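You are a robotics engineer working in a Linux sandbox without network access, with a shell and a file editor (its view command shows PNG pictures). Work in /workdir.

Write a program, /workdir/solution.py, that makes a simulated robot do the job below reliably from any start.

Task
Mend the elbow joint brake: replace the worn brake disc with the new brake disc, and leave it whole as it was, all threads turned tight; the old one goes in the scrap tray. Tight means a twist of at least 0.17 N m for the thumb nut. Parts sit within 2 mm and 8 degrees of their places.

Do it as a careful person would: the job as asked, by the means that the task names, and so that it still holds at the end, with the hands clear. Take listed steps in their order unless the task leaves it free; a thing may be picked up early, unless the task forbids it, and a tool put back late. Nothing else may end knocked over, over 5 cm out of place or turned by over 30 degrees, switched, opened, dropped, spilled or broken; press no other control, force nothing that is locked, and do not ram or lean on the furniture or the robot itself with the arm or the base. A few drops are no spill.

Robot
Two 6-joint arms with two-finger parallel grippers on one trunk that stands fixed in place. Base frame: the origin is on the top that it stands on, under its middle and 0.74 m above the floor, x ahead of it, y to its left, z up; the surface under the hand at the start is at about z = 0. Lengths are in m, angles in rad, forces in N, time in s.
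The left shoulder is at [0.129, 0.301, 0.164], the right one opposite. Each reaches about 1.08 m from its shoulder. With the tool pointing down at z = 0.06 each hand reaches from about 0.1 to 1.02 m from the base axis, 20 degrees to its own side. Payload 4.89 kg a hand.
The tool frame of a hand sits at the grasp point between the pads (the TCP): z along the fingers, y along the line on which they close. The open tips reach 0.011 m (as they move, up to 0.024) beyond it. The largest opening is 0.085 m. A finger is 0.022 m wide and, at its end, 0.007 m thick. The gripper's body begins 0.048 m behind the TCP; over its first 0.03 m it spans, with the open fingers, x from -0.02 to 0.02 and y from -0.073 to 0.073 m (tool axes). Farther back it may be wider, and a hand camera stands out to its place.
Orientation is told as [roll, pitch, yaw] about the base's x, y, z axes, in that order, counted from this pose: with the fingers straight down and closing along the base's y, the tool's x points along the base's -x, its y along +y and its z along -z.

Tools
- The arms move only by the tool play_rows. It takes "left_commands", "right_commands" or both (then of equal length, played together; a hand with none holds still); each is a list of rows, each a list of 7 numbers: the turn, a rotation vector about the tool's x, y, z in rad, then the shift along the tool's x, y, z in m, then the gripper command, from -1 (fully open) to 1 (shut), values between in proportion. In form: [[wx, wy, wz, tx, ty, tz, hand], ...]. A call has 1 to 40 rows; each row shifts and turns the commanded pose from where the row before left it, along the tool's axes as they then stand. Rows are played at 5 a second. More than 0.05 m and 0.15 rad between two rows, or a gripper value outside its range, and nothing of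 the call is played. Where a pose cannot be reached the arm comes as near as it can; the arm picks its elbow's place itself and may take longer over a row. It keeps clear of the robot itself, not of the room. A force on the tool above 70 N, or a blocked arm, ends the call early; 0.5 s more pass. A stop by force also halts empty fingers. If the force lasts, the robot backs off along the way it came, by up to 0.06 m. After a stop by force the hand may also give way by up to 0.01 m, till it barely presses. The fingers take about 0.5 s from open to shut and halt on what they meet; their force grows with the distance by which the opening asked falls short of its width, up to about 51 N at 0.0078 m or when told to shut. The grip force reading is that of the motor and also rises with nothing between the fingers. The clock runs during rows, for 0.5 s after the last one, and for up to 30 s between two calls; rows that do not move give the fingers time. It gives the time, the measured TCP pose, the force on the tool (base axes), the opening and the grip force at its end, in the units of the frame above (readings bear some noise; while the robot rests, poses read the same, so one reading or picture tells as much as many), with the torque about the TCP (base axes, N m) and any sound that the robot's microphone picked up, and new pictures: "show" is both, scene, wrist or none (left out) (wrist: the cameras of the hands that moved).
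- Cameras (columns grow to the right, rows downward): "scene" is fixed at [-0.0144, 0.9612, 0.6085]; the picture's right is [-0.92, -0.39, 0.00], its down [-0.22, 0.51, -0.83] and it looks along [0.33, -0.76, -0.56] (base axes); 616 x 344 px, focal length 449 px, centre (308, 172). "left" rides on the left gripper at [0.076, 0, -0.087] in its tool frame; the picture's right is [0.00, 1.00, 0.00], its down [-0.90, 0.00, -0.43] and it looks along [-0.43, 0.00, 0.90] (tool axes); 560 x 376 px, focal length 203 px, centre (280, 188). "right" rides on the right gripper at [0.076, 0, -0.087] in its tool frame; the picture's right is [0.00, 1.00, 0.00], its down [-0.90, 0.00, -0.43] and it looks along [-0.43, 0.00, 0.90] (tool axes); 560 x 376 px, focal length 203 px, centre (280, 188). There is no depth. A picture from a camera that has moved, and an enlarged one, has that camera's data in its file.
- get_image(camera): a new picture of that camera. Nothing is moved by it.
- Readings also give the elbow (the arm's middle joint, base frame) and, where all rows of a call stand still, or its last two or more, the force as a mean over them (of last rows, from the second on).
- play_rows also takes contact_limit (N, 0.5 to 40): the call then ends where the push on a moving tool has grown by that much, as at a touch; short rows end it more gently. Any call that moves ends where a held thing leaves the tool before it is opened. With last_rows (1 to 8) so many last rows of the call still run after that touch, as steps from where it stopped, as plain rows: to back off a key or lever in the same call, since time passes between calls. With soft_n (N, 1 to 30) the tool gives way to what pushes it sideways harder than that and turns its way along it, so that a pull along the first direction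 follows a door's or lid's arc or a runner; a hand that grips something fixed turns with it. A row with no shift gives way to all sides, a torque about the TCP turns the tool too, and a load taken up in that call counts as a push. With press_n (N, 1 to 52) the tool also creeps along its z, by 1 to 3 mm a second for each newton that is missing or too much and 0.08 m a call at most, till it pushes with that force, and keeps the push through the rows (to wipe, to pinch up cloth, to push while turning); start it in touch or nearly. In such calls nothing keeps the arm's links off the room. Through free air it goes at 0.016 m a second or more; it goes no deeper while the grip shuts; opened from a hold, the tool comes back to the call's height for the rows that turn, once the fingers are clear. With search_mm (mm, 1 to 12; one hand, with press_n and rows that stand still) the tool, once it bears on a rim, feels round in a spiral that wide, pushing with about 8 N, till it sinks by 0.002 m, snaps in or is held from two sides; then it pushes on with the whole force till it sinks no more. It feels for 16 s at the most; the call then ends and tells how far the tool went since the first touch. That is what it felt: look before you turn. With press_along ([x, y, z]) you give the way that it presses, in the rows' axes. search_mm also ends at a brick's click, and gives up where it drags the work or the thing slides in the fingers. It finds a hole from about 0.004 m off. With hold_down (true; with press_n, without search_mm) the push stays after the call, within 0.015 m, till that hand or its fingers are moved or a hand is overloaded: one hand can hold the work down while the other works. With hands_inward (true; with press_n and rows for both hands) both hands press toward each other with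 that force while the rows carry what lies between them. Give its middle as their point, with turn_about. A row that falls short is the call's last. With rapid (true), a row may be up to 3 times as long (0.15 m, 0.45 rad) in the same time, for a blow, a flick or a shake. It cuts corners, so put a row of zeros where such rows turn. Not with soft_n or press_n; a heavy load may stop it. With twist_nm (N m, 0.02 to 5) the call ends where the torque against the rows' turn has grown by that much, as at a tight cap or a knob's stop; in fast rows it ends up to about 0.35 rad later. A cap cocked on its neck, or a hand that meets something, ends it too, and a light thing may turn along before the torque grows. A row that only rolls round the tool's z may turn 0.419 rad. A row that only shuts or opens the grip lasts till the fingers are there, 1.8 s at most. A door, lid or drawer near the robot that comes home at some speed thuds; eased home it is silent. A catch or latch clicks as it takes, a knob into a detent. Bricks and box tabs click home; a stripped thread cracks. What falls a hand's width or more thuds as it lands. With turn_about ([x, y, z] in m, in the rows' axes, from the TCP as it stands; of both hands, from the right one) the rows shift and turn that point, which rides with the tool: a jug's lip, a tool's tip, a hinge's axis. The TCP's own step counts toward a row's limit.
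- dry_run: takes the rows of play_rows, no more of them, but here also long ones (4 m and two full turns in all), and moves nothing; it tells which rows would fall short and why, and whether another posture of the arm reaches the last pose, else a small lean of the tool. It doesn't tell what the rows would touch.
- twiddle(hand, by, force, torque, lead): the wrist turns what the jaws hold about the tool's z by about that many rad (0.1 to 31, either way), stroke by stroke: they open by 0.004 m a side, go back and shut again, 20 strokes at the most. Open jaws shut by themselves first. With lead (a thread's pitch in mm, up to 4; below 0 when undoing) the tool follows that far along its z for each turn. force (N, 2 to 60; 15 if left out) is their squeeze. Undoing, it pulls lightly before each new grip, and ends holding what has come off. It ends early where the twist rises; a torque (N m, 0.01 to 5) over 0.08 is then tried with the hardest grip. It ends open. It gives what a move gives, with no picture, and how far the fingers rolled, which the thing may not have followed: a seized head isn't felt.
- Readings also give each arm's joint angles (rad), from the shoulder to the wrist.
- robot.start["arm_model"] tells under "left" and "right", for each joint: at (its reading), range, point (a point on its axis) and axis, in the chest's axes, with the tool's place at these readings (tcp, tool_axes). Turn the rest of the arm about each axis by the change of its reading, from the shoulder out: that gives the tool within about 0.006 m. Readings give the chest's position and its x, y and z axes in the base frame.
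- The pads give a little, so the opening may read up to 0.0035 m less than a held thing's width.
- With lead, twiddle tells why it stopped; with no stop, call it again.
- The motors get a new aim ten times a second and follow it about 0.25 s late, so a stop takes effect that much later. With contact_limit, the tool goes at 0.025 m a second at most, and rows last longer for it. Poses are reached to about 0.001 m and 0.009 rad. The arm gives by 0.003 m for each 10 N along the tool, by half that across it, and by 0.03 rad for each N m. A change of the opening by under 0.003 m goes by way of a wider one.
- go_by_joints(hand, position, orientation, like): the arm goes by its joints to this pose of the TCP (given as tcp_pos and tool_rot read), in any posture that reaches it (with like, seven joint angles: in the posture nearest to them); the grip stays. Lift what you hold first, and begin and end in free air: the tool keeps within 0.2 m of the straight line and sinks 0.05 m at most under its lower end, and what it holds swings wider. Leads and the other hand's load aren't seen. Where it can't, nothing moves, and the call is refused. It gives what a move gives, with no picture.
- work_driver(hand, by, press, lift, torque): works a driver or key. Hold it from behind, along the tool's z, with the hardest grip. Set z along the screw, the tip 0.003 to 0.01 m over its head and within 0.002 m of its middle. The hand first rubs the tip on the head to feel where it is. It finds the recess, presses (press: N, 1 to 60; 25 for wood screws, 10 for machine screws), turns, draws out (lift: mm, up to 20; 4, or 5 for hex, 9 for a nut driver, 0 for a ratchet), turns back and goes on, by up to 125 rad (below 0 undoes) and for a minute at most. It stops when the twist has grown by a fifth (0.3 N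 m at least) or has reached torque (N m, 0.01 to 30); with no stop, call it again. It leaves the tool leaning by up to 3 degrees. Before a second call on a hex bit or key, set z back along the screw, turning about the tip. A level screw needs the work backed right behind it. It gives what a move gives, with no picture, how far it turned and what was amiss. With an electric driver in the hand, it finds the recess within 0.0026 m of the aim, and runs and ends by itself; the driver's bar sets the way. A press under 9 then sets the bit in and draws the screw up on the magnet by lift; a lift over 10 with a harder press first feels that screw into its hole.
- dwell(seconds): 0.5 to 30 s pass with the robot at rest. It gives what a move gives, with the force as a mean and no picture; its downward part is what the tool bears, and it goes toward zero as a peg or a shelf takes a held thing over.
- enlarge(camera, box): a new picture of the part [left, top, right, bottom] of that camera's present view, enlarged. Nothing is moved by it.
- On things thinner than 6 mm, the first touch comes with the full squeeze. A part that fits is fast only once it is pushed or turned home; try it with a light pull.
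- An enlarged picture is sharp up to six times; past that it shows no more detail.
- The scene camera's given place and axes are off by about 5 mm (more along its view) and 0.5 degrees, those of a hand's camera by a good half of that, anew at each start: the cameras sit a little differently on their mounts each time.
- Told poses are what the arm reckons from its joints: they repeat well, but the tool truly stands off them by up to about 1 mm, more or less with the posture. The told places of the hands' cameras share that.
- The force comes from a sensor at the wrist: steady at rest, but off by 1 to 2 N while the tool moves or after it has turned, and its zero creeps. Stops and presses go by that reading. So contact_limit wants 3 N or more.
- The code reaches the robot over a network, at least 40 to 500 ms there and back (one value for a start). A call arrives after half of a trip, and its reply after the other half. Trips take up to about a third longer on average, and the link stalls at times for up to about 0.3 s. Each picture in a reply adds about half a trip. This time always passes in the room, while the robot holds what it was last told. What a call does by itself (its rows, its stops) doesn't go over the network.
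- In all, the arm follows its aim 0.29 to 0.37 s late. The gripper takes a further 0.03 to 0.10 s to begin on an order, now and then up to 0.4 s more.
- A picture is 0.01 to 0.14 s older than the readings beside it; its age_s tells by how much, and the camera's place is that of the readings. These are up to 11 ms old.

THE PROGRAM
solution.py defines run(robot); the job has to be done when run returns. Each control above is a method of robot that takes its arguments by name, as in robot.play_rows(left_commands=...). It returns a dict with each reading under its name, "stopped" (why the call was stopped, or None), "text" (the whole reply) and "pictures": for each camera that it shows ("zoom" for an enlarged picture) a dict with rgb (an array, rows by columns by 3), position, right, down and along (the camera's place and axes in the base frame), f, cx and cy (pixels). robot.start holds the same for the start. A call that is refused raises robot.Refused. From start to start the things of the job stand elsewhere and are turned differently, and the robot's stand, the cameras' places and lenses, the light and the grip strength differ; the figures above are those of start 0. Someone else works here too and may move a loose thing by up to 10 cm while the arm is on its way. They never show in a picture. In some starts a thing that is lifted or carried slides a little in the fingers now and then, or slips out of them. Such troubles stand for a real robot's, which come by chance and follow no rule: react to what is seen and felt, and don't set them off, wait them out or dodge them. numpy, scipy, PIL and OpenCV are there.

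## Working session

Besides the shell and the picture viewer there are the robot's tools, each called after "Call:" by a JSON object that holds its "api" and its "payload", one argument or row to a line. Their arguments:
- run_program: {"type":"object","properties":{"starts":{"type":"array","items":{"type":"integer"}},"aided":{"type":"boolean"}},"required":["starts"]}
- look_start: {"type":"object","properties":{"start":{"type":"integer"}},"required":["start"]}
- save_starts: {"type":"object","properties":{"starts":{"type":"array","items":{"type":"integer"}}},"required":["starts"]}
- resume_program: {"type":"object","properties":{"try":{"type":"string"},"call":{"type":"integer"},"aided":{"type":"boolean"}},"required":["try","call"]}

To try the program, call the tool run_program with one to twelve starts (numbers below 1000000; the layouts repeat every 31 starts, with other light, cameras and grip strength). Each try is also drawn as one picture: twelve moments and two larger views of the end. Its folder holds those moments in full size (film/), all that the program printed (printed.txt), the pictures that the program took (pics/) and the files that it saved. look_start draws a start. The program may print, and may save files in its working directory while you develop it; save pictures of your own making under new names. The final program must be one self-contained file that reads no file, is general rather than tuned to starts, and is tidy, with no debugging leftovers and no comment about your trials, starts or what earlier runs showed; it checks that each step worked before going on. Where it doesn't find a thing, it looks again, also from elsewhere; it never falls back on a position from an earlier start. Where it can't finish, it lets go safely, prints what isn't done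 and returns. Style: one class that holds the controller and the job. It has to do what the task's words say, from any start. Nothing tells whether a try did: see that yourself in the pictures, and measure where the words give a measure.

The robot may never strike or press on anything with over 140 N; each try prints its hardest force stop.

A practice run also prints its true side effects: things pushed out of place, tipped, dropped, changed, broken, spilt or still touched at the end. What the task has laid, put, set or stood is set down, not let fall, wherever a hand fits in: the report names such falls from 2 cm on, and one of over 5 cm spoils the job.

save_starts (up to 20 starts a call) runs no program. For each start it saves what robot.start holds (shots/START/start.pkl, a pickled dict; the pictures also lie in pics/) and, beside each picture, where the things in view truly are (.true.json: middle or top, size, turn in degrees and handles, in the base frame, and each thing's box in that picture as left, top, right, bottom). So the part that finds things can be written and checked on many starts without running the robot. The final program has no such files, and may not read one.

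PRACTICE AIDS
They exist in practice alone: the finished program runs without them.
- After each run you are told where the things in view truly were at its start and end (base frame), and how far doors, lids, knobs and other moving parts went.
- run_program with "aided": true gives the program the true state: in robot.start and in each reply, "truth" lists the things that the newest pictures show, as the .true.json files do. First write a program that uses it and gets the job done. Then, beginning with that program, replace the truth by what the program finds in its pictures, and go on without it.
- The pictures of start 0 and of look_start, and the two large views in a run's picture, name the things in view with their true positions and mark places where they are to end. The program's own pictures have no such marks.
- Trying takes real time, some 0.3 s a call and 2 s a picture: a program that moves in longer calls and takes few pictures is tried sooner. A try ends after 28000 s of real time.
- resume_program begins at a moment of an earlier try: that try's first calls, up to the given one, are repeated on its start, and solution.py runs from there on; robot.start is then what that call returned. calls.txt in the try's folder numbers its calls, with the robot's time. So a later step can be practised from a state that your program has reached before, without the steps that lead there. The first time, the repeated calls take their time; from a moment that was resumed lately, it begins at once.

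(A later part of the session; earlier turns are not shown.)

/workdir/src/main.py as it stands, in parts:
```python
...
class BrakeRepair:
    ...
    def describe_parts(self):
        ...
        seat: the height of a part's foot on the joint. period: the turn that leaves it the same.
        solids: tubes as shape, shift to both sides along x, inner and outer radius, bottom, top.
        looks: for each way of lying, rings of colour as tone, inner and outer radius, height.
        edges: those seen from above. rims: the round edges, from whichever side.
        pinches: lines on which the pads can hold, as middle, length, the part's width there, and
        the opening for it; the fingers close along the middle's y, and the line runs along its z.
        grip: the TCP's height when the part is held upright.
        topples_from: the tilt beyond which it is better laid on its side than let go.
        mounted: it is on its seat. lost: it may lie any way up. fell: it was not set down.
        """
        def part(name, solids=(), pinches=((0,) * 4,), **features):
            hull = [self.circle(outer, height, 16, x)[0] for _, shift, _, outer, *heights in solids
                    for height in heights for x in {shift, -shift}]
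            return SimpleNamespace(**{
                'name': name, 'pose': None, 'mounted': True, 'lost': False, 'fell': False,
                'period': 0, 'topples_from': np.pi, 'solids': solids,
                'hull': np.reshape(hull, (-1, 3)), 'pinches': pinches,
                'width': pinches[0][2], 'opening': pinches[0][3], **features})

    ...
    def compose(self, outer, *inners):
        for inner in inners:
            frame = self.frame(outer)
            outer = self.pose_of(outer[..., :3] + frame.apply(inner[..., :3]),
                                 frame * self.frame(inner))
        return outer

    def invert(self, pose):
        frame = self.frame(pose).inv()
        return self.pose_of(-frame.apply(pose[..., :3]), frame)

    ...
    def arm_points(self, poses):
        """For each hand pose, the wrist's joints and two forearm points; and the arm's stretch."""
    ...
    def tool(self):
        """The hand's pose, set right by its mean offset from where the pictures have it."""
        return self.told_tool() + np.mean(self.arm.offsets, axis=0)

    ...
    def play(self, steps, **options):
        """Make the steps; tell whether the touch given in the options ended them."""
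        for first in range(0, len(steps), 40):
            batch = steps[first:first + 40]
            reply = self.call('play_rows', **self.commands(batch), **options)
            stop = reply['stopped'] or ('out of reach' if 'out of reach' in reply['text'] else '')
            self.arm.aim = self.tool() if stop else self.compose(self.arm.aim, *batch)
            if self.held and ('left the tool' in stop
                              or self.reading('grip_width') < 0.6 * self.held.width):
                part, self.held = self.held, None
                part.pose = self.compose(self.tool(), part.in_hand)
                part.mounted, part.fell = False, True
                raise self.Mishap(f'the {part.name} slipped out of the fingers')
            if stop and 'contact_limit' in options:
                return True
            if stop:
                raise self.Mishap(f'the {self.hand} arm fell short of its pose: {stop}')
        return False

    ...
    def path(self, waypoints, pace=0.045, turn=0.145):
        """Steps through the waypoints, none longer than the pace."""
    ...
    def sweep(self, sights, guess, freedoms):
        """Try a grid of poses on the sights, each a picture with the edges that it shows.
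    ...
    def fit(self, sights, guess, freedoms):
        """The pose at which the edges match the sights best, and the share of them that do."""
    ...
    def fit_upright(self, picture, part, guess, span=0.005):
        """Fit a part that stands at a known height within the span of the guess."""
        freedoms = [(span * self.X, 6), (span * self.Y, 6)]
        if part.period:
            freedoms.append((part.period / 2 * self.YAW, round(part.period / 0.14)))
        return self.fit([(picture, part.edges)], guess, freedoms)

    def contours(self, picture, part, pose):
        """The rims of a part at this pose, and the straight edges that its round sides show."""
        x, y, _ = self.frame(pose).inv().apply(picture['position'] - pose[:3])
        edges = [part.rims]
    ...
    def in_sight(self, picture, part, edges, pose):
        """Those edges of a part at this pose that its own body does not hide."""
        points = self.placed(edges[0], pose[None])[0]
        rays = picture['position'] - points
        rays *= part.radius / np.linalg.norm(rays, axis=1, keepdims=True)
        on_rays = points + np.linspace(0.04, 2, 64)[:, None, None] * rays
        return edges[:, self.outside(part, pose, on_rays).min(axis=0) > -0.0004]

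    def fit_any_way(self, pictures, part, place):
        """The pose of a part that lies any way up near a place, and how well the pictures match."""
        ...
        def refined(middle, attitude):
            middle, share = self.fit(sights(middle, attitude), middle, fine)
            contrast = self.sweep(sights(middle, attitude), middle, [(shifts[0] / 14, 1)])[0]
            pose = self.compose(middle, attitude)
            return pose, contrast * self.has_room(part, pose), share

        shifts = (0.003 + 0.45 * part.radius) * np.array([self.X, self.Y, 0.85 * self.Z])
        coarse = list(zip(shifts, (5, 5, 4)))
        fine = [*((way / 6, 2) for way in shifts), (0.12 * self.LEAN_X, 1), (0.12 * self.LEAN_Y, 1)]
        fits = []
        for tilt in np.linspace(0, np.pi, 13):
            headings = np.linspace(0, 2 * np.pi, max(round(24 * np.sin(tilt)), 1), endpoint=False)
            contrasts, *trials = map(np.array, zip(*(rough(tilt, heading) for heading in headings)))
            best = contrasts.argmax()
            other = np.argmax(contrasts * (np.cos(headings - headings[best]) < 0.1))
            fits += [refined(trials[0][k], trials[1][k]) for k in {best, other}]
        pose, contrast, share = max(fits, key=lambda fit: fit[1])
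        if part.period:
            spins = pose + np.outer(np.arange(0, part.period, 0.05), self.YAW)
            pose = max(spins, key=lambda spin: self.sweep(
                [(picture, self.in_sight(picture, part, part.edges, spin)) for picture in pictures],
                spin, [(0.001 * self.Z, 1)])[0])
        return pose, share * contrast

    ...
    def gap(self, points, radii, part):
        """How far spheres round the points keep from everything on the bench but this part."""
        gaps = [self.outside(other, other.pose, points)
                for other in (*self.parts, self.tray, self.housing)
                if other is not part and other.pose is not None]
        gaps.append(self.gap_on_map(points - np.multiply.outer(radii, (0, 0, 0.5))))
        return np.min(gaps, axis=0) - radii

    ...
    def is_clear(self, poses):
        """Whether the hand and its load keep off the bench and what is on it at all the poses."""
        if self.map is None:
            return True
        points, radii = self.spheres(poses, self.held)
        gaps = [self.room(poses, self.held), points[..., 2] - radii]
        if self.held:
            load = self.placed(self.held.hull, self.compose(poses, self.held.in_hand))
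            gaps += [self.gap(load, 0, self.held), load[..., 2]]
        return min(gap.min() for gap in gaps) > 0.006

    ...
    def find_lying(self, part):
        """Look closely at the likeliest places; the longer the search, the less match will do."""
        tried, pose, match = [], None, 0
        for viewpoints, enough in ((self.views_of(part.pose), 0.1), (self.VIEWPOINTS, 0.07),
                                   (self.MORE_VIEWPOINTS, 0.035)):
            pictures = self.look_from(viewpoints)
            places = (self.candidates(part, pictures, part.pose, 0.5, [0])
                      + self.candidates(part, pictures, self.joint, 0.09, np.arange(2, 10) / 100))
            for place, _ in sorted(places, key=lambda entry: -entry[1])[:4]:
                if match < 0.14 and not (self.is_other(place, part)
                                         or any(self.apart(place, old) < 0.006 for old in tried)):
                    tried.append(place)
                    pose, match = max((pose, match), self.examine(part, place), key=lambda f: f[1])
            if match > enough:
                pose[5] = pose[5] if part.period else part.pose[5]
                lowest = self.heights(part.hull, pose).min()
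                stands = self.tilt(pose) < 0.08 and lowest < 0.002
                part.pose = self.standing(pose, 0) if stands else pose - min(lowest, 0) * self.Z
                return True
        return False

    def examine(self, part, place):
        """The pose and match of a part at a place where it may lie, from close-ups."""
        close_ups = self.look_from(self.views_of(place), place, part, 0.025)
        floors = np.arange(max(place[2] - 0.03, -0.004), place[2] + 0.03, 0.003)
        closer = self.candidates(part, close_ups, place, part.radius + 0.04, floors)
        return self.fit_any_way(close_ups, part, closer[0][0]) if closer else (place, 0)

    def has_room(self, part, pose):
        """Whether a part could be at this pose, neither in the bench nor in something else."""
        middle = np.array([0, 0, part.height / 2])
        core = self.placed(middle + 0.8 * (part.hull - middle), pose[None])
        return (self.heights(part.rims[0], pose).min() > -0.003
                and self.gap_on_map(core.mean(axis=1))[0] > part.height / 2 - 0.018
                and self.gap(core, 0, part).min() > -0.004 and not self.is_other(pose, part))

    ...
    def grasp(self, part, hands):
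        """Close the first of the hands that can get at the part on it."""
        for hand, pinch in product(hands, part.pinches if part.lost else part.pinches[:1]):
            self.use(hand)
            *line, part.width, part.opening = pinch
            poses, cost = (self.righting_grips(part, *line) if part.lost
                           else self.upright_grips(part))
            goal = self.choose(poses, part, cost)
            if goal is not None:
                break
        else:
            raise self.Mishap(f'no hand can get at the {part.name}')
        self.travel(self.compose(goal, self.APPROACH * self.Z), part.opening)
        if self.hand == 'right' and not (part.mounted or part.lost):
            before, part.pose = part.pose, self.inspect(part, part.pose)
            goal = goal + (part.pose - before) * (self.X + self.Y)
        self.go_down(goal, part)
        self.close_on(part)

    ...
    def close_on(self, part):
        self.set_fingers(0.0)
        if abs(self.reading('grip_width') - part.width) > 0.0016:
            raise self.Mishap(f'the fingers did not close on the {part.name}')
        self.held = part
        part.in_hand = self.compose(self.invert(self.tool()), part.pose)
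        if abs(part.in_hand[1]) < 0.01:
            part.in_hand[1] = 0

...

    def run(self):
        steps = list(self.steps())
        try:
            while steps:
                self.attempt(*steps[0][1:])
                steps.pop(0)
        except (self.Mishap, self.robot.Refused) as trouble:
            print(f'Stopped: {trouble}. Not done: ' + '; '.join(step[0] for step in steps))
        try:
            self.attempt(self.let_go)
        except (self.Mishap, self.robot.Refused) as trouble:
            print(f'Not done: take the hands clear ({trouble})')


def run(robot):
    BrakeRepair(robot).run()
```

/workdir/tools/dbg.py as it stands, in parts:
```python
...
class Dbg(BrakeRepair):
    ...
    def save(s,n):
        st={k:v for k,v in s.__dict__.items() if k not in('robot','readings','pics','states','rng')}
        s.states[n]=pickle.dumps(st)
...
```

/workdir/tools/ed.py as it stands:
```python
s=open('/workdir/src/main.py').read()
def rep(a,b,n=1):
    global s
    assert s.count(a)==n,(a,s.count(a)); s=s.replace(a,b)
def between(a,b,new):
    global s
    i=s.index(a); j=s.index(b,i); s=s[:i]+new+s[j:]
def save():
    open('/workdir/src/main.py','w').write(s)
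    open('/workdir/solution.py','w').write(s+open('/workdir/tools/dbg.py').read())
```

```bash
cd /workdir; cp src/main.py src/main_v7.py; cat > /tmp/e1.py <<'EOF'
import sys; sys.path.insert(0,'tools')
import ed
from ed import *
rep("""            spins = pose + np.outer(np.arange(0, part.period, 0.05), self.YAW)
            pose = max(spins, key=lambda spin: self.sweep(
                [(picture, self.in_sight(picture, part, part.edges, spin)) for picture in pictures],
""","""            spins = pose + np.outer(np.arange(0, part.period, 0.05), self.YAW)
            edges = [self.in_sight(picture, part, part.edges, pose) for picture in pictures]
            pose = max(spins, key=lambda spin: self.sweep(
                [(picture, self.in_sight(picture, part, part.edges, spin)) for picture in pictures],
""") if False else None
rep("""        if part.period:
            spins = pose + np.outer(np.arange(0, part.period, 0.05), self.YAW)
            pose = max(spins, key=lambda spin: self.sweep(
                [(picture, self.in_sight(picture, part, part.edges, spin)) for picture in pictures],
                spin, [(0.001 * self.Z, 1)])[0])
        return pose, share * contrast
""","""        if part.period:
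            pose = max(pose + np.outer(np.arange(0, part.period, 0.05), self.YAW), key=spin_match)
        return pose, share * contrast
""")
rep("""            return pose, contrast * self.has_room(part, pose), share

""","""            return pose, contrast * self.has_room(part, pose), share

        def spin_match(pose):
            seen = [(picture, self.in_sight(picture, part, part.edges, pose))
                    for picture in pictures]
            seen = [(picture, edges) for picture, edges in seen if edges.size]
            return self.sweep(seen, pose, [(0.001 * self.Z, 1)])[0] if seen else 0

        def trust(pose):
            return 0.6 ** sum(np.linalg.norm((pose - miss)[:3]) < 0.01 for miss in part.misses)

""")
rep("pose, contrast, share = max(fits, key=lambda fit: fit[1])","pose, contrast, share = max(fits, key=lambda fit: fit[1] * trust(fit[0]))")
rep("""        mounted: it is on its seat. lost: it may lie any way up. fell: it was not set down.
""","""        mounted: it is on its seat. lost: it may lie any way up. fell: it was not set down.
        misses: poses at which the fingers have failed to get it. ruled_out: places without it.
""")
rep("""                'period': 0, 'topples_from': np.pi, 'solids': solids,
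""","""                'misses': [], 'ruled_out': [], 'period': 0, 'topples_from': np.pi, 'solids': solids,
""")
rep("""            goal = goal + (part.pose - before) * (self.X + self.Y)
""","""            goal = goal + (part.pose - before) * (self.X + self.Y)
        part.misses.append(part.pose)
""")
rep("""        self.held = part
        part.in_hand = self.compose(self.invert(self.tool()), part.pose)
""","""        self.held, part.misses, part.ruled_out = part, [], []
        part.in_hand = self.compose(self.invert(self.tool()), part.pose)
""")
rep("tried, pose, match = [], None, 0","tried, pose, match = list(part.ruled_out), None, 0")
rep("""        return self.fit_any_way(close_ups, part, closer[0][0]) if closer else (place, 0)
""","""        pose, match = self.fit_any_way(close_ups, part, closer[0][0]) if closer else (place, 0)
        if match < 0.025:
            part.ruled_out.append(place)
        return pose, match
""")
rep("""                part.pose = self.compose(self.tool(), part.in_hand)
                part.mounted, part.fell = False, True
""","""                part.pose = self.compose(self.tool(), part.in_hand)
                part.pose[2] = min(part.pose[2], self.BRAKE_HEIGHT)
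                part.mounted, part.fell = False, True
""")
rep('''        """Whether the hand and its load keep off the bench and what is on it at all the poses."""
''','''        """Whether the poses are in reach, and keep hand and load off the bench and its things."""
''')
rep("return min(gap.min() for gap in gaps) > 0.006","return min(gap.min() for gap in gaps) > 0.006 and self.arm_points(poses)[1].max() < 1")
save()
EOF
python /tmp/e1.py; awk 'length>100' src/main.py; python -m pyflakes src/main.py 2>/dev/null; diff src/main_v7.py src/main.py; cat tools/tg.py; cat tools/tv2.py; cat tools/dbg.py
```

```text
94a95
>         misses: poses at which the fingers have failed to get it. ruled_out: places without it.
101c102
<                 'period': 0, 'topples_from': np.pi, 'solids': solids,
---
>                 'misses': [], 'ruled_out': [], 'period': 0, 'topples_from': np.pi, 'solids': solids,
380a382
>                 part.pose[2] = min(part.pose[2], self.BRAKE_HEIGHT)
673a676,684
>         def spin_match(pose):
>             seen = [(picture, self.in_sight(picture, part, part.edges, pose))
>                     for picture in pictures]
>             seen = [(picture, edges) for picture, edges in seen if edges.size]
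>             return self.sweep(seen, pose, [(0.001 * self.Z, 1)])[0] if seen else 0
> 
>         def trust(pose):
>             return 0.6 ** sum(np.linalg.norm((pose - miss)[:3]) < 0.01 for miss in part.misses)
> 
684c695
<         pose, contrast, share = max(fits, key=lambda fit: fit[1])
---
>         pose, contrast, share = max(fits, key=lambda fit: fit[1] * trust(fit[0]))
686,689c697
<             spins = pose + np.outer(np.arange(0, part.period, 0.05), self.YAW)
<             pose = max(spins, key=lambda spin: self.sweep(
<                 [(picture, self.in_sight(picture, part, part.edges, spin)) for picture in pictures],
<                 spin, [(0.001 * self.Z, 1)])[0])
---
>             pose = max(pose + np.outer(np.arange(0, part.period, 0.05), self.YAW), key=spin_match)
853c861
<         """Whether the hand and its load keep off the bench and what is on it at all the poses."""
---
>         """Whether the poses are in reach, and keep hand and load off the bench and its things."""
861c869
<         return min(gap.min() for gap in gaps) > 0.006
---
>         return min(gap.min() for gap in gaps) > 0.006 and self.arm_points(poses)[1].max() < 1
928c936
<         tried, pose, match = [], None, 0
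---
>         tried, pose, match = list(part.ruled_out), None, 0
952c960,963
<         return self.fit_any_way(close_ups, part, closer[0][0]) if closer else (place, 0)
---
>         pose, match = self.fit_any_way(close_ups, part, closer[0][0]) if closer else (place, 0)
>         if match < 0.025:
>             part.ruled_out.append(place)
>         return pose, match
1031a1043
>         part.misses.append(part.pose)
1047c1059
<         self.held = part
---
>         self.held, part.misses, part.ruled_out = part, [], []
import sys,time; sys.path[:0]=['tools','.']
from nutdim import *
def world(run,n):
    b,P,pic=offline(run,10); b.hand='right'
    for a in b.arms.values(): a.base=np.r_[a.base[:2],.164]
    b.draw_map([pic(k) for k in sorted(P)[:5]]) if b.cover.pose is not None else None
    return b
def setup(run,n):
    b0,P,pic=offline(run,20); b0.hand='right'
    for a in b0.arms.values(): a.base=np.r_[a.base[:2],.164]
    b0.draw_map([pic(k) for k in sorted(P)[:5]])
    b,P,pic=offline(run,n); b.map=b0.map; b.hand='right'; b.housing.pose=b.joint
    for a in b.arms.values(): a.base=np.r_[a.base[:2],.164]
    b.can_reach=lambda *g:True; b.mishap_poses=[]
    return b
def rest(b,part,xy,tilt,head,floor=0,spin=0):
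    p=np.array([*xy,0,tilt*np.cos(head),tilt*np.sin(head),spin]); p[2]=floor-b.heights(part.hull,p).min(); return p
def trial(b,part,pose,tag):
    part.pose=pose; part.lost=True; part.mounted=False; b.held=None; t=time.process_time()
    for k,pinch in enumerate(part.pinches):
        *line,part.width,part.opening=pinch
        poses,cost=b.righting_grips(part,*line); g=b.choose(poses,part,cost)
        if g is not None: break
    else: print(tag,'NO GRIP'); return
    i=np.argmin(abs(poses-g).sum(1)); part.in_hand=b.compose(b.invert(g),pose); b.held=part; b.arm.aim=g+.012*b.Z; t1=time.process_time()-t
    lean=lambda g:np.degrees(np.arcsin(-b.frame(g).apply((1,0,0))[2]))
    out=f"{tag}: pinch {k} n={len(poses)} cost {cost[i]:.2f} lean {lean(g):.0f} tilt {np.degrees(b.tilt(g)):.0f} roll {b.roll(g):.1f} room {np.round(b.room(g[None],part)[:,0]*1000).tolist()}"
    def sd(goal):
        p=b.compose(goal,part.in_hand); r=b.route(goal+.012*b.Z)
        print(out,f"| park {np.round(goal[:2],2)} lean {lean(goal):.0f} roll {b.roll(goal):.1f} room {np.round(b.room(goal[None],part)[:,0]*1000).tolist()} part tilt {np.degrees(b.tilt(p)):.0f} low {b.heights(part.hull,p).min()*1000:.1f} route z {r[0][2]*1000:.0f} {t1:.1f}s {time.process_time()-t-t1:.1f}s")
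    b.set_down=sd; b.park(); b.held=None
if __name__=='__main__':
    b=setup(sys.argv[1],int(sys.argv[2])); print(np.round(b.joint,3),[(p.name,p.mounted,np.round(p.pose[:3],3).tolist()) for p in b.parts])
    J=b.joint[:2]
    for part in(b.new_disc,b.magnet,b.nuts[0],b.cover):
        old=part.pose
        for tag,xy,tilt,head,floor in(('flip',(.2,.08),np.pi,0,0),('flip by joint',J+(0,-.065-part.radius-.003),np.pi,0,0),('side',(.2,.08),np.pi/2,.5,0),('side2',(.2,.08),np.pi/2,3.5,0),('t20',(.2,.08),.35,1,0)):
            trial(b,part,rest(b,part,xy,tilt,head,floor),part.name[-6:]+' '+tag)
        part.pose=old
    n=b.nuts[0]
    for tag,xy,tilt,head,floor in(('plate up',J+(.048,.048),.01,0,.006),('plate side',J+(.048,.048),1.57,0,.006),('housing flip',J+(.03,0),3.14,0,.05),('housing side',J+(.03,0),1.57,1,.05)):
        trial(b,n,rest(b,n,xy,tilt,head,floor),'nut '+tag)
    n.pose=old
    trial(b,b.new_disc,rest(b,b.new_disc,J,.28,1,.056),'disc on shaft')
    trial(b,b.new_disc,rest(b,b.new_disc,J,2.9,1,.058),'disc flip on shaft')
import sys,time; sys.path[:0]=['tools','.']
from nutdim import *
from multiprocessing import Pool
C=pickle.load(open(sys.argv[1],'rb'))
def setup(c):
    b=BrakeRepair.__new__(BrakeRepair); b.describe_parts(); b.map=None; b.hand='right'; b.arms={'right':SimpleNamespace(offsets=[])}
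    b.box=lambda *a:None; b.tool_in=lambda q:np.zeros(6); b.told_tool=lambda:np.zeros(6); pics=[]
    for p in c['pics']:
        b.mat_colour=p['mat']; b.camera_error=p['err']; b.call=lambda *a,**k:{'pictures':{'zoom':p}}; pics.append(b.picture(None,b.cover))
    part=[p for p in b.parts if p.name==c['name']][0]; part.lost=True; b.gap=lambda p,*a:np.ones(1); b.is_other=lambda *a:False; b.gap_on_map=lambda p:np.ones(1)
    return b,pics,part
def tone(b,pics,part,pose):
    mid=np.array([0,0,part.height/2]); pts=b.placed(mid+.8*(part.hull-mid),pose[None])
    return np.mean([b.sample(p['tones'][part.looks[-1][0][0]],b.project(p,pts)) for p in pics])
def one(k):
    c=C[k]; b,pics,part=setup(c); place=c['place']; t=time.process_time()
    floors=np.arange(max(place[2]-.03,-.004),place[2]+.03,.003)
    cs=b.candidates(part,pics,place,part.radius+.04,floors)
    if not cs: return k,None,f"{k} {c['name']} t{c['tilt']} no candidate"
    pose,share=b.fit_any_way(pics,part,cs[0][0]); mid=b.compose(pose,part.height/2*b.Z)
    ims=[]
    for p in pics[:3]:
        im=p['rgb'].copy()
        for u in b.outline(p,b.contours(p,part,pose),pose[None])[0][0]:
            if abs(u).max()<3000: cv2.circle(im,tuple(int(x) for x in np.round(u*16)),24,(255,0,255),-1,cv2.LINE_AA,4)
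        cv2.putText(im,f'{k} {share:.2f}',(4,52),0,.8,(255,0,0),2); ims.append(im)
    cv2.imwrite(f'v/case{k}.png',np.hstack(ims)[...,::-1])
    e=(mid[:3]-c['centre'])*1000; bad=c['tilt']>=0 and (np.linalg.norm(e)>3 or abs(np.degrees(b.tilt(pose))-c['tilt'])>6)
    return k,(pose,share,bad),f"{k:2d} {c['name'][-6:]:6s} t{c['tilt']:3d} got {np.degrees(b.tilt(pose)):3.0f} e={np.round(e).astype(int).tolist()} col {cs[0][1]:.2f} share {share:.2f} tone {tone(b,pics,part,pose):.2f} {time.process_time()-t:.0f}s {'BAD' if bad else ''}"
if __name__=='__main__':
    cv2.setNumThreads(1)
    ks=[int(a) for a in sys.argv[2:]] or range(len(C)); R={}
    with Pool(2) as p:
        for k,r,l in p.imap(one,ks): print(l,flush=True); R[k]=r
    pickle.dump(R,open('v/fits.pkl','wb'))


import pickle, traceback, time, os, re
class Dbg(BrakeRepair):
    LOG=None
    def log(s,*a):
        if Dbg.LOG is None: Dbg.LOG=open('log.txt','w')
        print(*a,file=Dbg.LOG); Dbg.LOG.flush()
    n=0
    def who(s,k=2):
        return '/'.join([f.name for f in traceback.extract_stack()[:-2] if f.name not in('run','attempt','<module>','play','wrapped','fit_upright','fit','look_from','feel_way','call','picture')][-k:])
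    def call(s,control,**a):
        r=super().call(control,**a); s.n+=1
        if control in('play_rows','twiddle'):
            h=s.hand; rows=np.array(a.get(h+'_commands',[[0]*7])); o=' '.join(f'{k[:5]}={v}' for k,v in a.items() if 'commands' not in k)
            ex=[re.sub(r'\(\w+ hand\): |; the commanded pose.*|the force on the tool changed by as much as was asked','',l)[:150] for l in r['text'].split('\n') if not l.startswith(('left_','right_','chest','time_s','right joints allow','left joints allow'))]
            t=s.tool(); f=lambda v,d:','.join(f'{x:.{d}f}' for x in v)
            s.log(f" {s.n} t{r['time_s']:.0f} {h[0]} {s.who()} n{len(rows)} {o} p={f(t[:3]*1000,1)} r={f(t[3:],3)} F={f(r[h+'_force'],0)} Tz={r[h+'_torque'][2]} w={r[h+'_grip_width']*1000:.1f}",*ex)
        return r
    def can_reach(s,g,*a):
        s.n+=1; r=super().can_reach(g,*a)
        if not r: s.log('   unreachable',np.round(g,3).tolist())
        return r
    def picture(s,pose=None,part=None,*a):
        p=super().picture(pose,part,*a); p['part']=part; p['n']=s.n; s.pics.append({**{k:v for k,v in p.items() if k not in('tones','colour','slopes','part')},'name':part and part.name,'pose':pose,'err':s.camera_error.copy(),'mat':s.mat_colour,'tool':s.tool(),'truth':s.readings.get('truth'),'who':s.who(1),'held':s.held and s.held.name,'in_hand':s.held and s.held.in_hand})
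        return p
    def true(s,part,pose):
        key={'cover':'cover','magnet':'magnet','worn disc':'worn','new disc':'new brake','scrap tray':'scrap tray'}.get(part.name,'nut' if 'nut' in part.name else 'zzz')
        T=[t for t in s.readings.get('truth') or [] if key in t['name'] and 'centre' in t]
        return min(T,key=lambda t:np.hypot(*(np.array(t['centre'][:2])-pose[:2]))) if T else None
    def truth(s,part,pose):
        t=s.true(part,pose)
        return f"TRUE {t['centre']} y{t.get('yaw')} t{t.get('tilt')} {t.get('foot_top_z')}" if t else ''
    def overlay(s,picture,edges,pose,text,name):
        im=picture['rgb'].copy()
        for u in s.outline(picture,edges,pose[None])[0][0]:
            if abs(u).max()<3000: cv2.circle(im,tuple(int(x) for x in np.round(u*16)),16,(255,0,255),-1,cv2.LINE_AA,4)
        cv2.putText(im,text,(4,18),0,.6,(255,0,0),2)
        cv2.imwrite(f"fit_{picture['n']:04d}_{name}.jpg",im[...,::-1])
    def fit(s,sights,guess,freedoms):
        pose,share=super().fit(sights,guess,freedoms)
        picture,edges=sights[0]; part=picture.get('part')
        if part is not None and len(sights)==1:
            who=s.who(1)
            s.log(f"   FIT {picture['n']} {who} {part.name} {np.round(pose[:3]*1000,1).tolist()} {np.round(np.degrees(pose[3:]),1).tolist()} d={np.round((pose-guess)[:3]*1000,1).tolist()} share {share:.2f}",s.truth(part,pose))
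            s.overlay(picture,edges,pose,f"{picture['n']} {who} {part.name} {share:.2f}",who)
        return pose,share
    def fit_any_way(s,pictures,part,place):
        t=time.process_time(); pose,share=super().fit_any_way(pictures,part,place); mid=s.compose(pose,part.height/2*s.Z)
        s.log(f"   ANY {pictures[0]['n']} {part.name} from {np.round(place[:3]*1000).tolist()} mid {np.round(mid[:3]*1000,1).tolist()} tilt {np.degrees(s.tilt(pose)):.0f} share {share:.2f} {time.process_time()-t:.1f}s",s.truth(part,mid))
        for p in pictures: s.overlay(p,s.contours(p,part,pose),pose,f"{p['n']} any {part.name} {share:.2f}",'any')
        return pose,share
    def calibrate(s,part,pictures,guess):
        p=super().calibrate(part,pictures,guess); s.log('   CAL',part.name,np.round(p*1000,2).tolist(),np.round(s.camera_error*1000,2).tolist()); return p
    def see_in_hand(s):
        was=s.held.in_hand.copy(); seen=super().see_in_hand()
        s.log('   INHAND',s.held.name,'was',np.round(was[:3]*1000,2).tolist(),np.round(np.degrees(was[3:]),1).tolist(),'seen',np.round(seen[:3]*1000,2).tolist(),np.round(np.degrees(seen[3:]),1).tolist()); return seen
    def close_on(s,part):
        try: super().close_on(part)
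        finally:
            if part.lost: s.log(f"   PINCH {part.name} w={s.reading('grip_width')*1000:.1f}/{part.width*1000:.1f} hand tilt {np.degrees(s.tilt(s.tool())):.0f} room {np.round(s.room(s.tool()[None],part)[:,0]*1000).tolist()}")
    def release(s):
        part=s.held; super().release()
        if part.lost: s.log(f"   LAID {part.name} tilt {np.degrees(s.tilt(part.pose)):.0f} hand {np.degrees(s.tilt(s.tool())):.0f} low {s.heights(part.hull,part.pose).min()*1000:.1f} at {np.round(s.compose(part.pose,part.height/2*s.Z)[:2]*1000).tolist()}")
    def turn_on(s,nut,angle,lift):
        r=super().turn_on(nut,angle,lift); s.log(f'   TWIST {r:.2f}',s.truth(nut,nut.pose)); return r
    def attempt(s,step,*a):
        s.log('STEP',step.__name__,[getattr(x,'name','') for x in a],'call',s.n)
        s.save(s.n)
        def wrapped(*a):
            s.save(s.n)
            try: return step(*a)
            except s.Mishap as e: s.log('MISHAP call',s.n,e); raise
        wrapped.__name__=step.__name__
        r=super().attempt(wrapped,*a); s.done+=1; return r
    done=0
    plan=None; drops=0
    def lift(s):
        s.plan=None
        if INJECT and s.drops<MAXDROPS and s.who(1)!='make_ready' and s.rng.random()<INJECT.get(s.held.name.split()[-1],0):
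            s.plan=s.rng.choice(['lift','travel','feel_way'],p=[.12,.8,.08])
        super().lift()
    def play(s,steps,**o):
        names=[f.name for f in traceback.extract_stack()[-4:-1]]
        hit=s.held and s.plan and len(steps)>3 and (names[-1]=='travel' if s.plan=='travel' else names[-1]=='feel_way' and (names[-2]=='lift')==(s.plan=='lift'))
        if not hit: return super().play(steps,**o)
        s.plan=None; s.drops+=1; k=int(s.rng.integers(max(1,len(steps)//(2 if o else 9)),len(steps)))
        part=s.held; rows=s.commands(steps[:k]+[steps[k]]*2); key=list(rows)[0]
        for r in rows[key][k:]: r[6]=max(1-2*(part.width+.012)/s.WIDE_OPEN,-1)
        if o:
            for r in rows[key][k:]: r[:6]=[0]*6
        s.call('play_rows',**{key:rows[key][-40:]}) if len(rows[key])<=40 else (s.call('play_rows',**{key:rows[key][:-40]}),s.call('play_rows',**{key:rows[key][-40:]}))
        s.arm.aim=s.tool(); s.held=None; part.pose,part.fell=s.compose(s.tool(),part.in_hand),True
        s.call('dwell',seconds=2)
        s.log('DROP',part.name,'from joint',np.round((part.pose-s.joint)[:3]*1000).tolist(),s.truth(part,part.pose))
        raise s.Mishap(f'(induced) the {part.name} slipped')
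    def save(s,n):
        st={k:v for k,v in s.__dict__.items() if k not in('robot','readings','pics','states','rng')}
        s.states[n]=pickle.dumps(st)
    def steps(s): return list(super().steps())[s.done:]
def start(robot,resume=None):
    if resume:
        run_,n=resume; st=pickle.loads(pickle.load(open(f'/workdir/runs/{run_}/states.pkl','rb'))[n])
        d=Dbg.__new__(Dbg); d.robot=robot; d.readings=dict(robot.start); d.describe_parts()
        new={k:v for k,v in d.__dict__.items() if isinstance(v,SimpleNamespace)}; newnuts=d.nuts
        d.__dict__.update(st)
        for old,fresh in [(st[k],v) for k,v in new.items()]+list(zip(st['nuts'],newnuts)):
            old.__dict__.update({k:v for k,v in fresh.__dict__.items() if k not in('pose','mounted','lost','in_hand','fell','width','opening') or k not in old.__dict__})
    else: d=Dbg(robot)
    d.pics=[]; d.states={}; d.rng=np.random.default_rng(int(robot.start['pictures']['right']['rgb'].astype(int).sum())+SEED if 'right' in robot.start.get('pictures',{}) else SEED)
    return d
def finish(d):
    d.save(d.n); pickle.dump(d.pics,open('pics.pkl','wb')); pickle.dump(d.states,open('states.pkl','wb'))
RESUME=None; INJECT=None; MAXDROPS=4; SEED=0
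def run(robot):
    d=start(robot,RESUME)
    try: d.run()
    finally: finish(d)
```

```bash
cd /workdir; cat > /tmp/e2.py <<'EOF'
import sys; sys.path.insert(0,'tools')
from ed import *
rep("""    def run(self):
        steps = list(self.steps())
""","""    def run(self):
        \"\"\"Do the steps in order; whatever ends them, finish with the hands empty and clear.\"\"\"
        steps = list(self.steps())
""")
rep("except (self.Mishap, self.robot.Refused) as trouble:","except Exception as trouble:",2)
save()
EOF
python /tmp/e2.py; awk 'length>100' src/main.py; (OMP_NUM_THREADS=1 timeout 250 python tools/tv2.py v/true.pkl 0 5 9 14 > /tmp/tv2.txt 2>&1; cat /tmp/tv2.txt)
```

```text
 0 mb nut t  0 got   2 e=[1, 0, -1] col 0.97 share 0.19 tone 0.97 41s 
 5 mb nut t180 got 178 e=[-1, -1, -1] col 1.00 share 0.24 tone 1.00 41s 
 9 n disc t  0 got   1 e=[-1, 0, -1] col 0.46 share 0.26 tone 0.58 27s 
14 w disc t  0 got   1 e=[0, -1, -2] col 0.96 share 0.26 tone 0.55 28s 
```

```bash
cd /workdir; sed -n 1,40p tools/nutdim.py; OMP_NUM_THREADS=1 timeout 280 python tools/tg.py 026_start3 150 2>&1 | tail -32
```

```text
import pickle,numpy as np,sys,cv2
sys.path.insert(0,'.')
from solution import *
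np.set_printoptions(suppress=True,linewidth=200)
def offline(run,n=0):
    st=pickle.load(open(f'runs/{run}/states.pkl','rb')); k=max(x for x in st if x<=n)
    b=BrakeRepair.__new__(BrakeRepair); b.describe_parts(); fresh=dict(b.__dict__); b.__dict__.update(pickle.loads(st[k]))
    for name in('cover','magnet','worn_disc','new_disc','tray'):
        getattr(b,name).__dict__.update({a:v for a,v in fresh[name].__dict__.items() if a not in('pose','mounted','lost','in_hand')})
    for o,f in zip(b.nuts,fresh['nuts']): o.__dict__.update({a:v for a,v in f.__dict__.items() if a not in('pose','mounted','lost','in_hand')})
    P={p['n']:p for p in pickle.load(open(f'runs/{run}/pics.pkl','rb'))}
    def pic(n):
        p=P[n]; b.mat_colour=p['mat']; b.camera_error=p['err']
        b.call=lambda *a,**k:{'pictures':{'zoom':p,b.hand:p}}; b.box=lambda *a:None
        b.tool_in=lambda q:np.zeros(6); b.told_tool=lambda:np.zeros(6)
        return b.picture(None,b.cover)
    return b,P,pic
if __name__=='__main__':
    b,P,pic=offline('021_start13',170)
    pics=[pic(n) for n in(269,272,275)]; nut=b.nuts[1]
    pose,share=b.fit_any_way(pics,nut,np.array([.375,.119,-.001,0,0,0])); print(pose,share)
    dims=np.array([0.011,0.0145,0.011,0.0045,0.007,0.0,0.00413,0.0145,0.00413,0.0]).reshape(-1,2)
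    def rims(d): return np.hstack([b.circle(r,h,64) for r,h in d])
    for it in range(6):
        nut.rims=rims(dims); nut.body=((min(dims[0,0],dims[1,0]),dims[1,1],dims[0,1]),(dims[4,0]*0+dims[2,0],0,dims[1,1]))
        masks=[]
        for p in pics:
            v=b.rims_in_sight(p,nut,pose); masks.append(np.array([(np.abs(v[0]-q).sum(1)<1e-9).any() for q in nut.rims[0]]))
        sn=[b.snap(p,nut.rims[:,m],pose,6 if it<3 else 3) for p,m in zip(pics,masks)]
        def res(x):
            d=dims+x[6:].reshape(-1,2)*np.array([[1,0],[1,1],[1,1],[1,0],[1,0]]); d[4,1]=d[2,1]
            R=rims(d)
            for s,m in zip(sn,masks): s.edges=R[:,m]
            return np.r_[b.misfit(sn,pose+x[:6]*(1,1,1,10,10,0)),x*100]
        x=least_squares(res,np.zeros(16),loss='cauchy',f_scale=1,x_scale=.001).x
        dims=dims+x[6:].reshape(-1,2)*np.array([[1,0],[1,1],[1,1],[1,0],[1,0]]); dims[4,1]=dims[2,1]; pose=pose+x[:6]*(1,1,1,10,10,0)
        print(np.round(dims*1000,2).ravel(),np.round(b.compose(pose,.00725*b.Z)[:3]*1000,1),np.degrees(b.tilt(pose)).round(1),np.mean(np.concatenate([s.close for s in sn])).round(2))
    for k in range(5): print(k,[ (round(float(s.close[(np.where(m)[0]//64)==k].mean()),2),int(((np.where(m)[0]//64)==k).sum())) for s,m in zip(sn,masks) if ((np.where(m)[0]//64)==k).any()])
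[ 0.322  0.225  0.     0.     0.    -1.564] [('cover', False, [0.163, 0.206, 0.0]), ('first thumb nut', False, [0.306, 0.121, 0.106]), ('second thumb nut', True, [0.322, 0.261, 0.082]), ('magnet', True, [0.322, 0.225, 0.058]), ('worn disc', True, [0.322, 0.225, 0.05]), ('new disc', False, [0.396, 0.372, 0.0])]
w disc flip: pinch 1 n=3120 cost 0.67 lean -20 tilt 20 roll 0.5 room [32.0, 35.0] | park [0.18 0.1 ] lean 68 roll -1.5 room [11.0, 14.0] part tilt 92 low 0.0 route z 53 1.4s 0.2s
w disc flip by joint: pinch 1 n=3120 cost 0.56 lean -40 tilt 40 roll 1.2 room [7.0, 30.0] | park [ 0.53 -0.02] lean 68 roll 1.5 room [21.0, 14.0] part tilt 72 low 0.0 route z 69 1.5s 0.2s
w disc side: pinch 0 n=265 cost 0.13 lean -20 tilt 20 roll 1.1 room [40.0, 35.0] | park [0.18 0.1 ] lean 68 roll -1.5 room [20.0, 13.0] part tilt 2 low -0.0 route z 57 0.5s 0.2s
w disc side2: pinch 0 n=256 cost 0.14 lean -20 tilt 21 roll -2.3 room [11.0, 28.0] | park [0.18 0.1 ] lean 68 roll -1.5 room [20.0, 13.0] part tilt 2 low -0.0 route z 57 0.6s 0.2s
w disc t20: pinch 0 n=1105 cost 0.12 lean 0 tilt 4 roll 1.3 room [36.0, 83.0] | park [0.2 0.1] lean 20 roll -2.4 room [36.0, 55.0] part tilt 0 low -0.0 route z 52 0.7s 0.2s
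magnet flip: pinch 0 n=2396 cost 0.66 lean -30 tilt 30 roll 1.3 room [6.0, 25.0] | park [ 0.11 -0.03] lean 68 roll -0.8 room [16.0, 13.0] part tilt 82 low 0.0 route z 75 0.8s 0.1s
magnet flip by joint: pinch 0 n=2396 cost 0.61 lean -40 tilt 40 roll 0.2 room [7.0, 18.0] | park [ 0.52 -0.02] lean 68 roll 1.5 room [32.0, 18.0] part tilt 72 low 0.0 route z 159 0.8s 0.1s
magnet side: pinch 0 n=519 cost 0.22 lean -10 tilt 10 roll 1.0 room [38.0, 88.0] | park [ 0.18 -0.02] lean 44 roll 0.8 room [36.0, 47.0] part tilt 36 low -0.0 route z 67 0.6s 0.1s
magnet side2: pinch 0 n=325 cost 0.24 lean -10 tilt 11 roll -2.3 room [32.0, 35.0] | park [ 0.18 -0.02] lean 44 roll 0.8 room [36.0, 47.0] part tilt 36 low -0.0 route z 70 0.5s 0.1s
magnet t20: pinch 0 n=1974 cost 0.04 lean -20 tilt 20 roll 1.3 room [6.0, 90.0] | park [0.2  0.11] lean -0 roll 0.8 room [23.0, 65.0] part tilt 0 low 0.0 route z 57 0.8s 0.1s
mb nut flip: pinch 0 n=208 cost 0.61 lean -50 tilt 50 roll 2.4 room [6.0, 45.0] | park [0.18 0.1 ] lean 68 roll -1.5 room [17.0, 5.0] part tilt 62 low 6.5 route z 67 0.6s 0.2s
mb nut flip by joint: pinch 0 n=208 cost 0.73 lean -30 tilt 30 roll 0.7 room [5.0, 60.0] | park [0.18 0.1 ] lean 68 roll -1.5 room [17.0, 5.0] part tilt 82 low 7.1 route z 55 0.5s 0.2s
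mb nut side: pinch 0 n=148 cost 0.06 lean -20 tilt 20 roll 1.1 room [7.0, 25.0] | park [0.18 0.1 ] lean 68 roll -1.5 room [16.0, 5.0] part tilt 2 low 4.9 route z 55 0.5s 0.3s
mb nut side2: pinch 0 n=98 cost 0.17 lean -0 tilt 6 roll -2.3 room [27.0, 46.0] | park [0.18 0.1 ] lean 68 roll -1.5 room [17.0, 5.0] part tilt 22 low 0.6 route z 40 0.5s 0.2s
mb nut t20: pinch 0 n=526 cost 0.07 lean 0 tilt 4 roll 1.3 room [11.0, 77.0] | park [0.21 0.1 ] lean 20 roll -1.6 room [26.0, 115.0] part tilt 0 low 0.4 route z 40 0.6s 0.2s
cover flip: pinch 1 n=1728 cost 0.66 lean -20 tilt 20 roll 0.2 room [45.0, 28.0] | park [0.13 0.18] lean 68 roll -0.1 room [21.0, 16.0] part tilt 92 low 0.0 route z 105 1.3s 0.1s
cover flip by joint: pinch 1 n=1728 cost 0.64 lean -30 tilt 30 roll 1.8 room [13.0, 40.0] | park [0.15 0.18] lean 60 roll -0.1 room [43.0, 45.0] part tilt 90 low 0.0 route z 219 1.2s 0.1s
cover side: pinch 0 n=1310 cost 0.11 lean -17 tilt 34 roll 1.1 room [51.0, 50.0] | park [0.15 0.15] lean 68 roll 0.0 room [39.0, 32.0] part tilt 2 low 0.0 route z 105 0.6s 0.1s
cover side2: pinch 0 n=1310 cost 0.04 lean -20 tilt 21 roll -2.4 room [60.0, 50.0] | park [0.15 0.17] lean 68 roll 0.0 room [28.0, 17.0] part tilt 2 low -0.0 route z 105 0.6s 0.1s
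cover t20: pinch 0 n=5902 cost 0.00 lean 0 tilt 1 roll -1.5 room [27.0, 120.0] | park [0.12 0.18] lean -20 roll 0.8 room [96.0, 35.0] part tilt 0 low -0.0 route z 128 1.2s 0.1s
nut plate up: pinch 0 n=4530 cost 0.12 lean -0 tilt 1 roll -0.4 room [4.0, 51.0] | park [0.31 0.37] lean -0 roll 0.0 room [36.0, 42.0] part tilt 0 low -0.0 route z 92 1.2s 0.3s
nut plate side: pinch 1 n=5624 cost 0.14 lean -5 tilt 5 roll 2.2 room [-1.0, 47.0] | park [0.3  0.36] lean 0 roll 0.0 room [37.0, 49.0] part tilt 90 low -0.0 route z 94 1.8s 0.3s
nut housing flip: pinch 0 n=7200 cost 0.85 lean -10 tilt 10 roll 2.2 room [0.0, 41.0] | park [ 0.54 -0.02] lean 68 roll 1.5 room [36.0, 12.0] part tilt 102 low 0.0 route z 116 1.6s 0.2s
nut housing side: pinch 0 n=3280 cost 0.30 lean 0 tilt 3 roll 1.6 room [3.0, 90.0] | park [ 0.54 -0.02] lean 68 roll 1.6 room [36.0, 13.0] part tilt 22 low 0.0 route z 120 1.0s 0.2s
disc on shaft: pinch 1 n=7520 cost 0.02 lean -26 tilt 26 roll 1.4 room [-1.0, 49.0] | park [0.3  0.36] lean -10 roll 0.0 room [28.0, 69.0] part tilt 0 low 6.6 route z 133 2.3s 0.1s
disc flip on shaft: pinch 1 n=7416 cost 0.42 lean -58 tilt 59 roll 1.1 room [-2.0, 32.0] | park [0.19 0.1 ] lean 68 roll -1.5 room [14.0, 6.0] part tilt 42 low -0.0 route z 139 2.0s 0.2s
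```

```bash
cd /workdir; cp solution.py src/dev_build.py; cp src/main.py solution.py; cp src/main.py src/main_v8.py; python -c "import ast;ast.parse(open('solution.py').read())"; grep -n "open(\|pickle\|truth" solution.py; wc -l solution.py
```

```text
1428 solution.py
```

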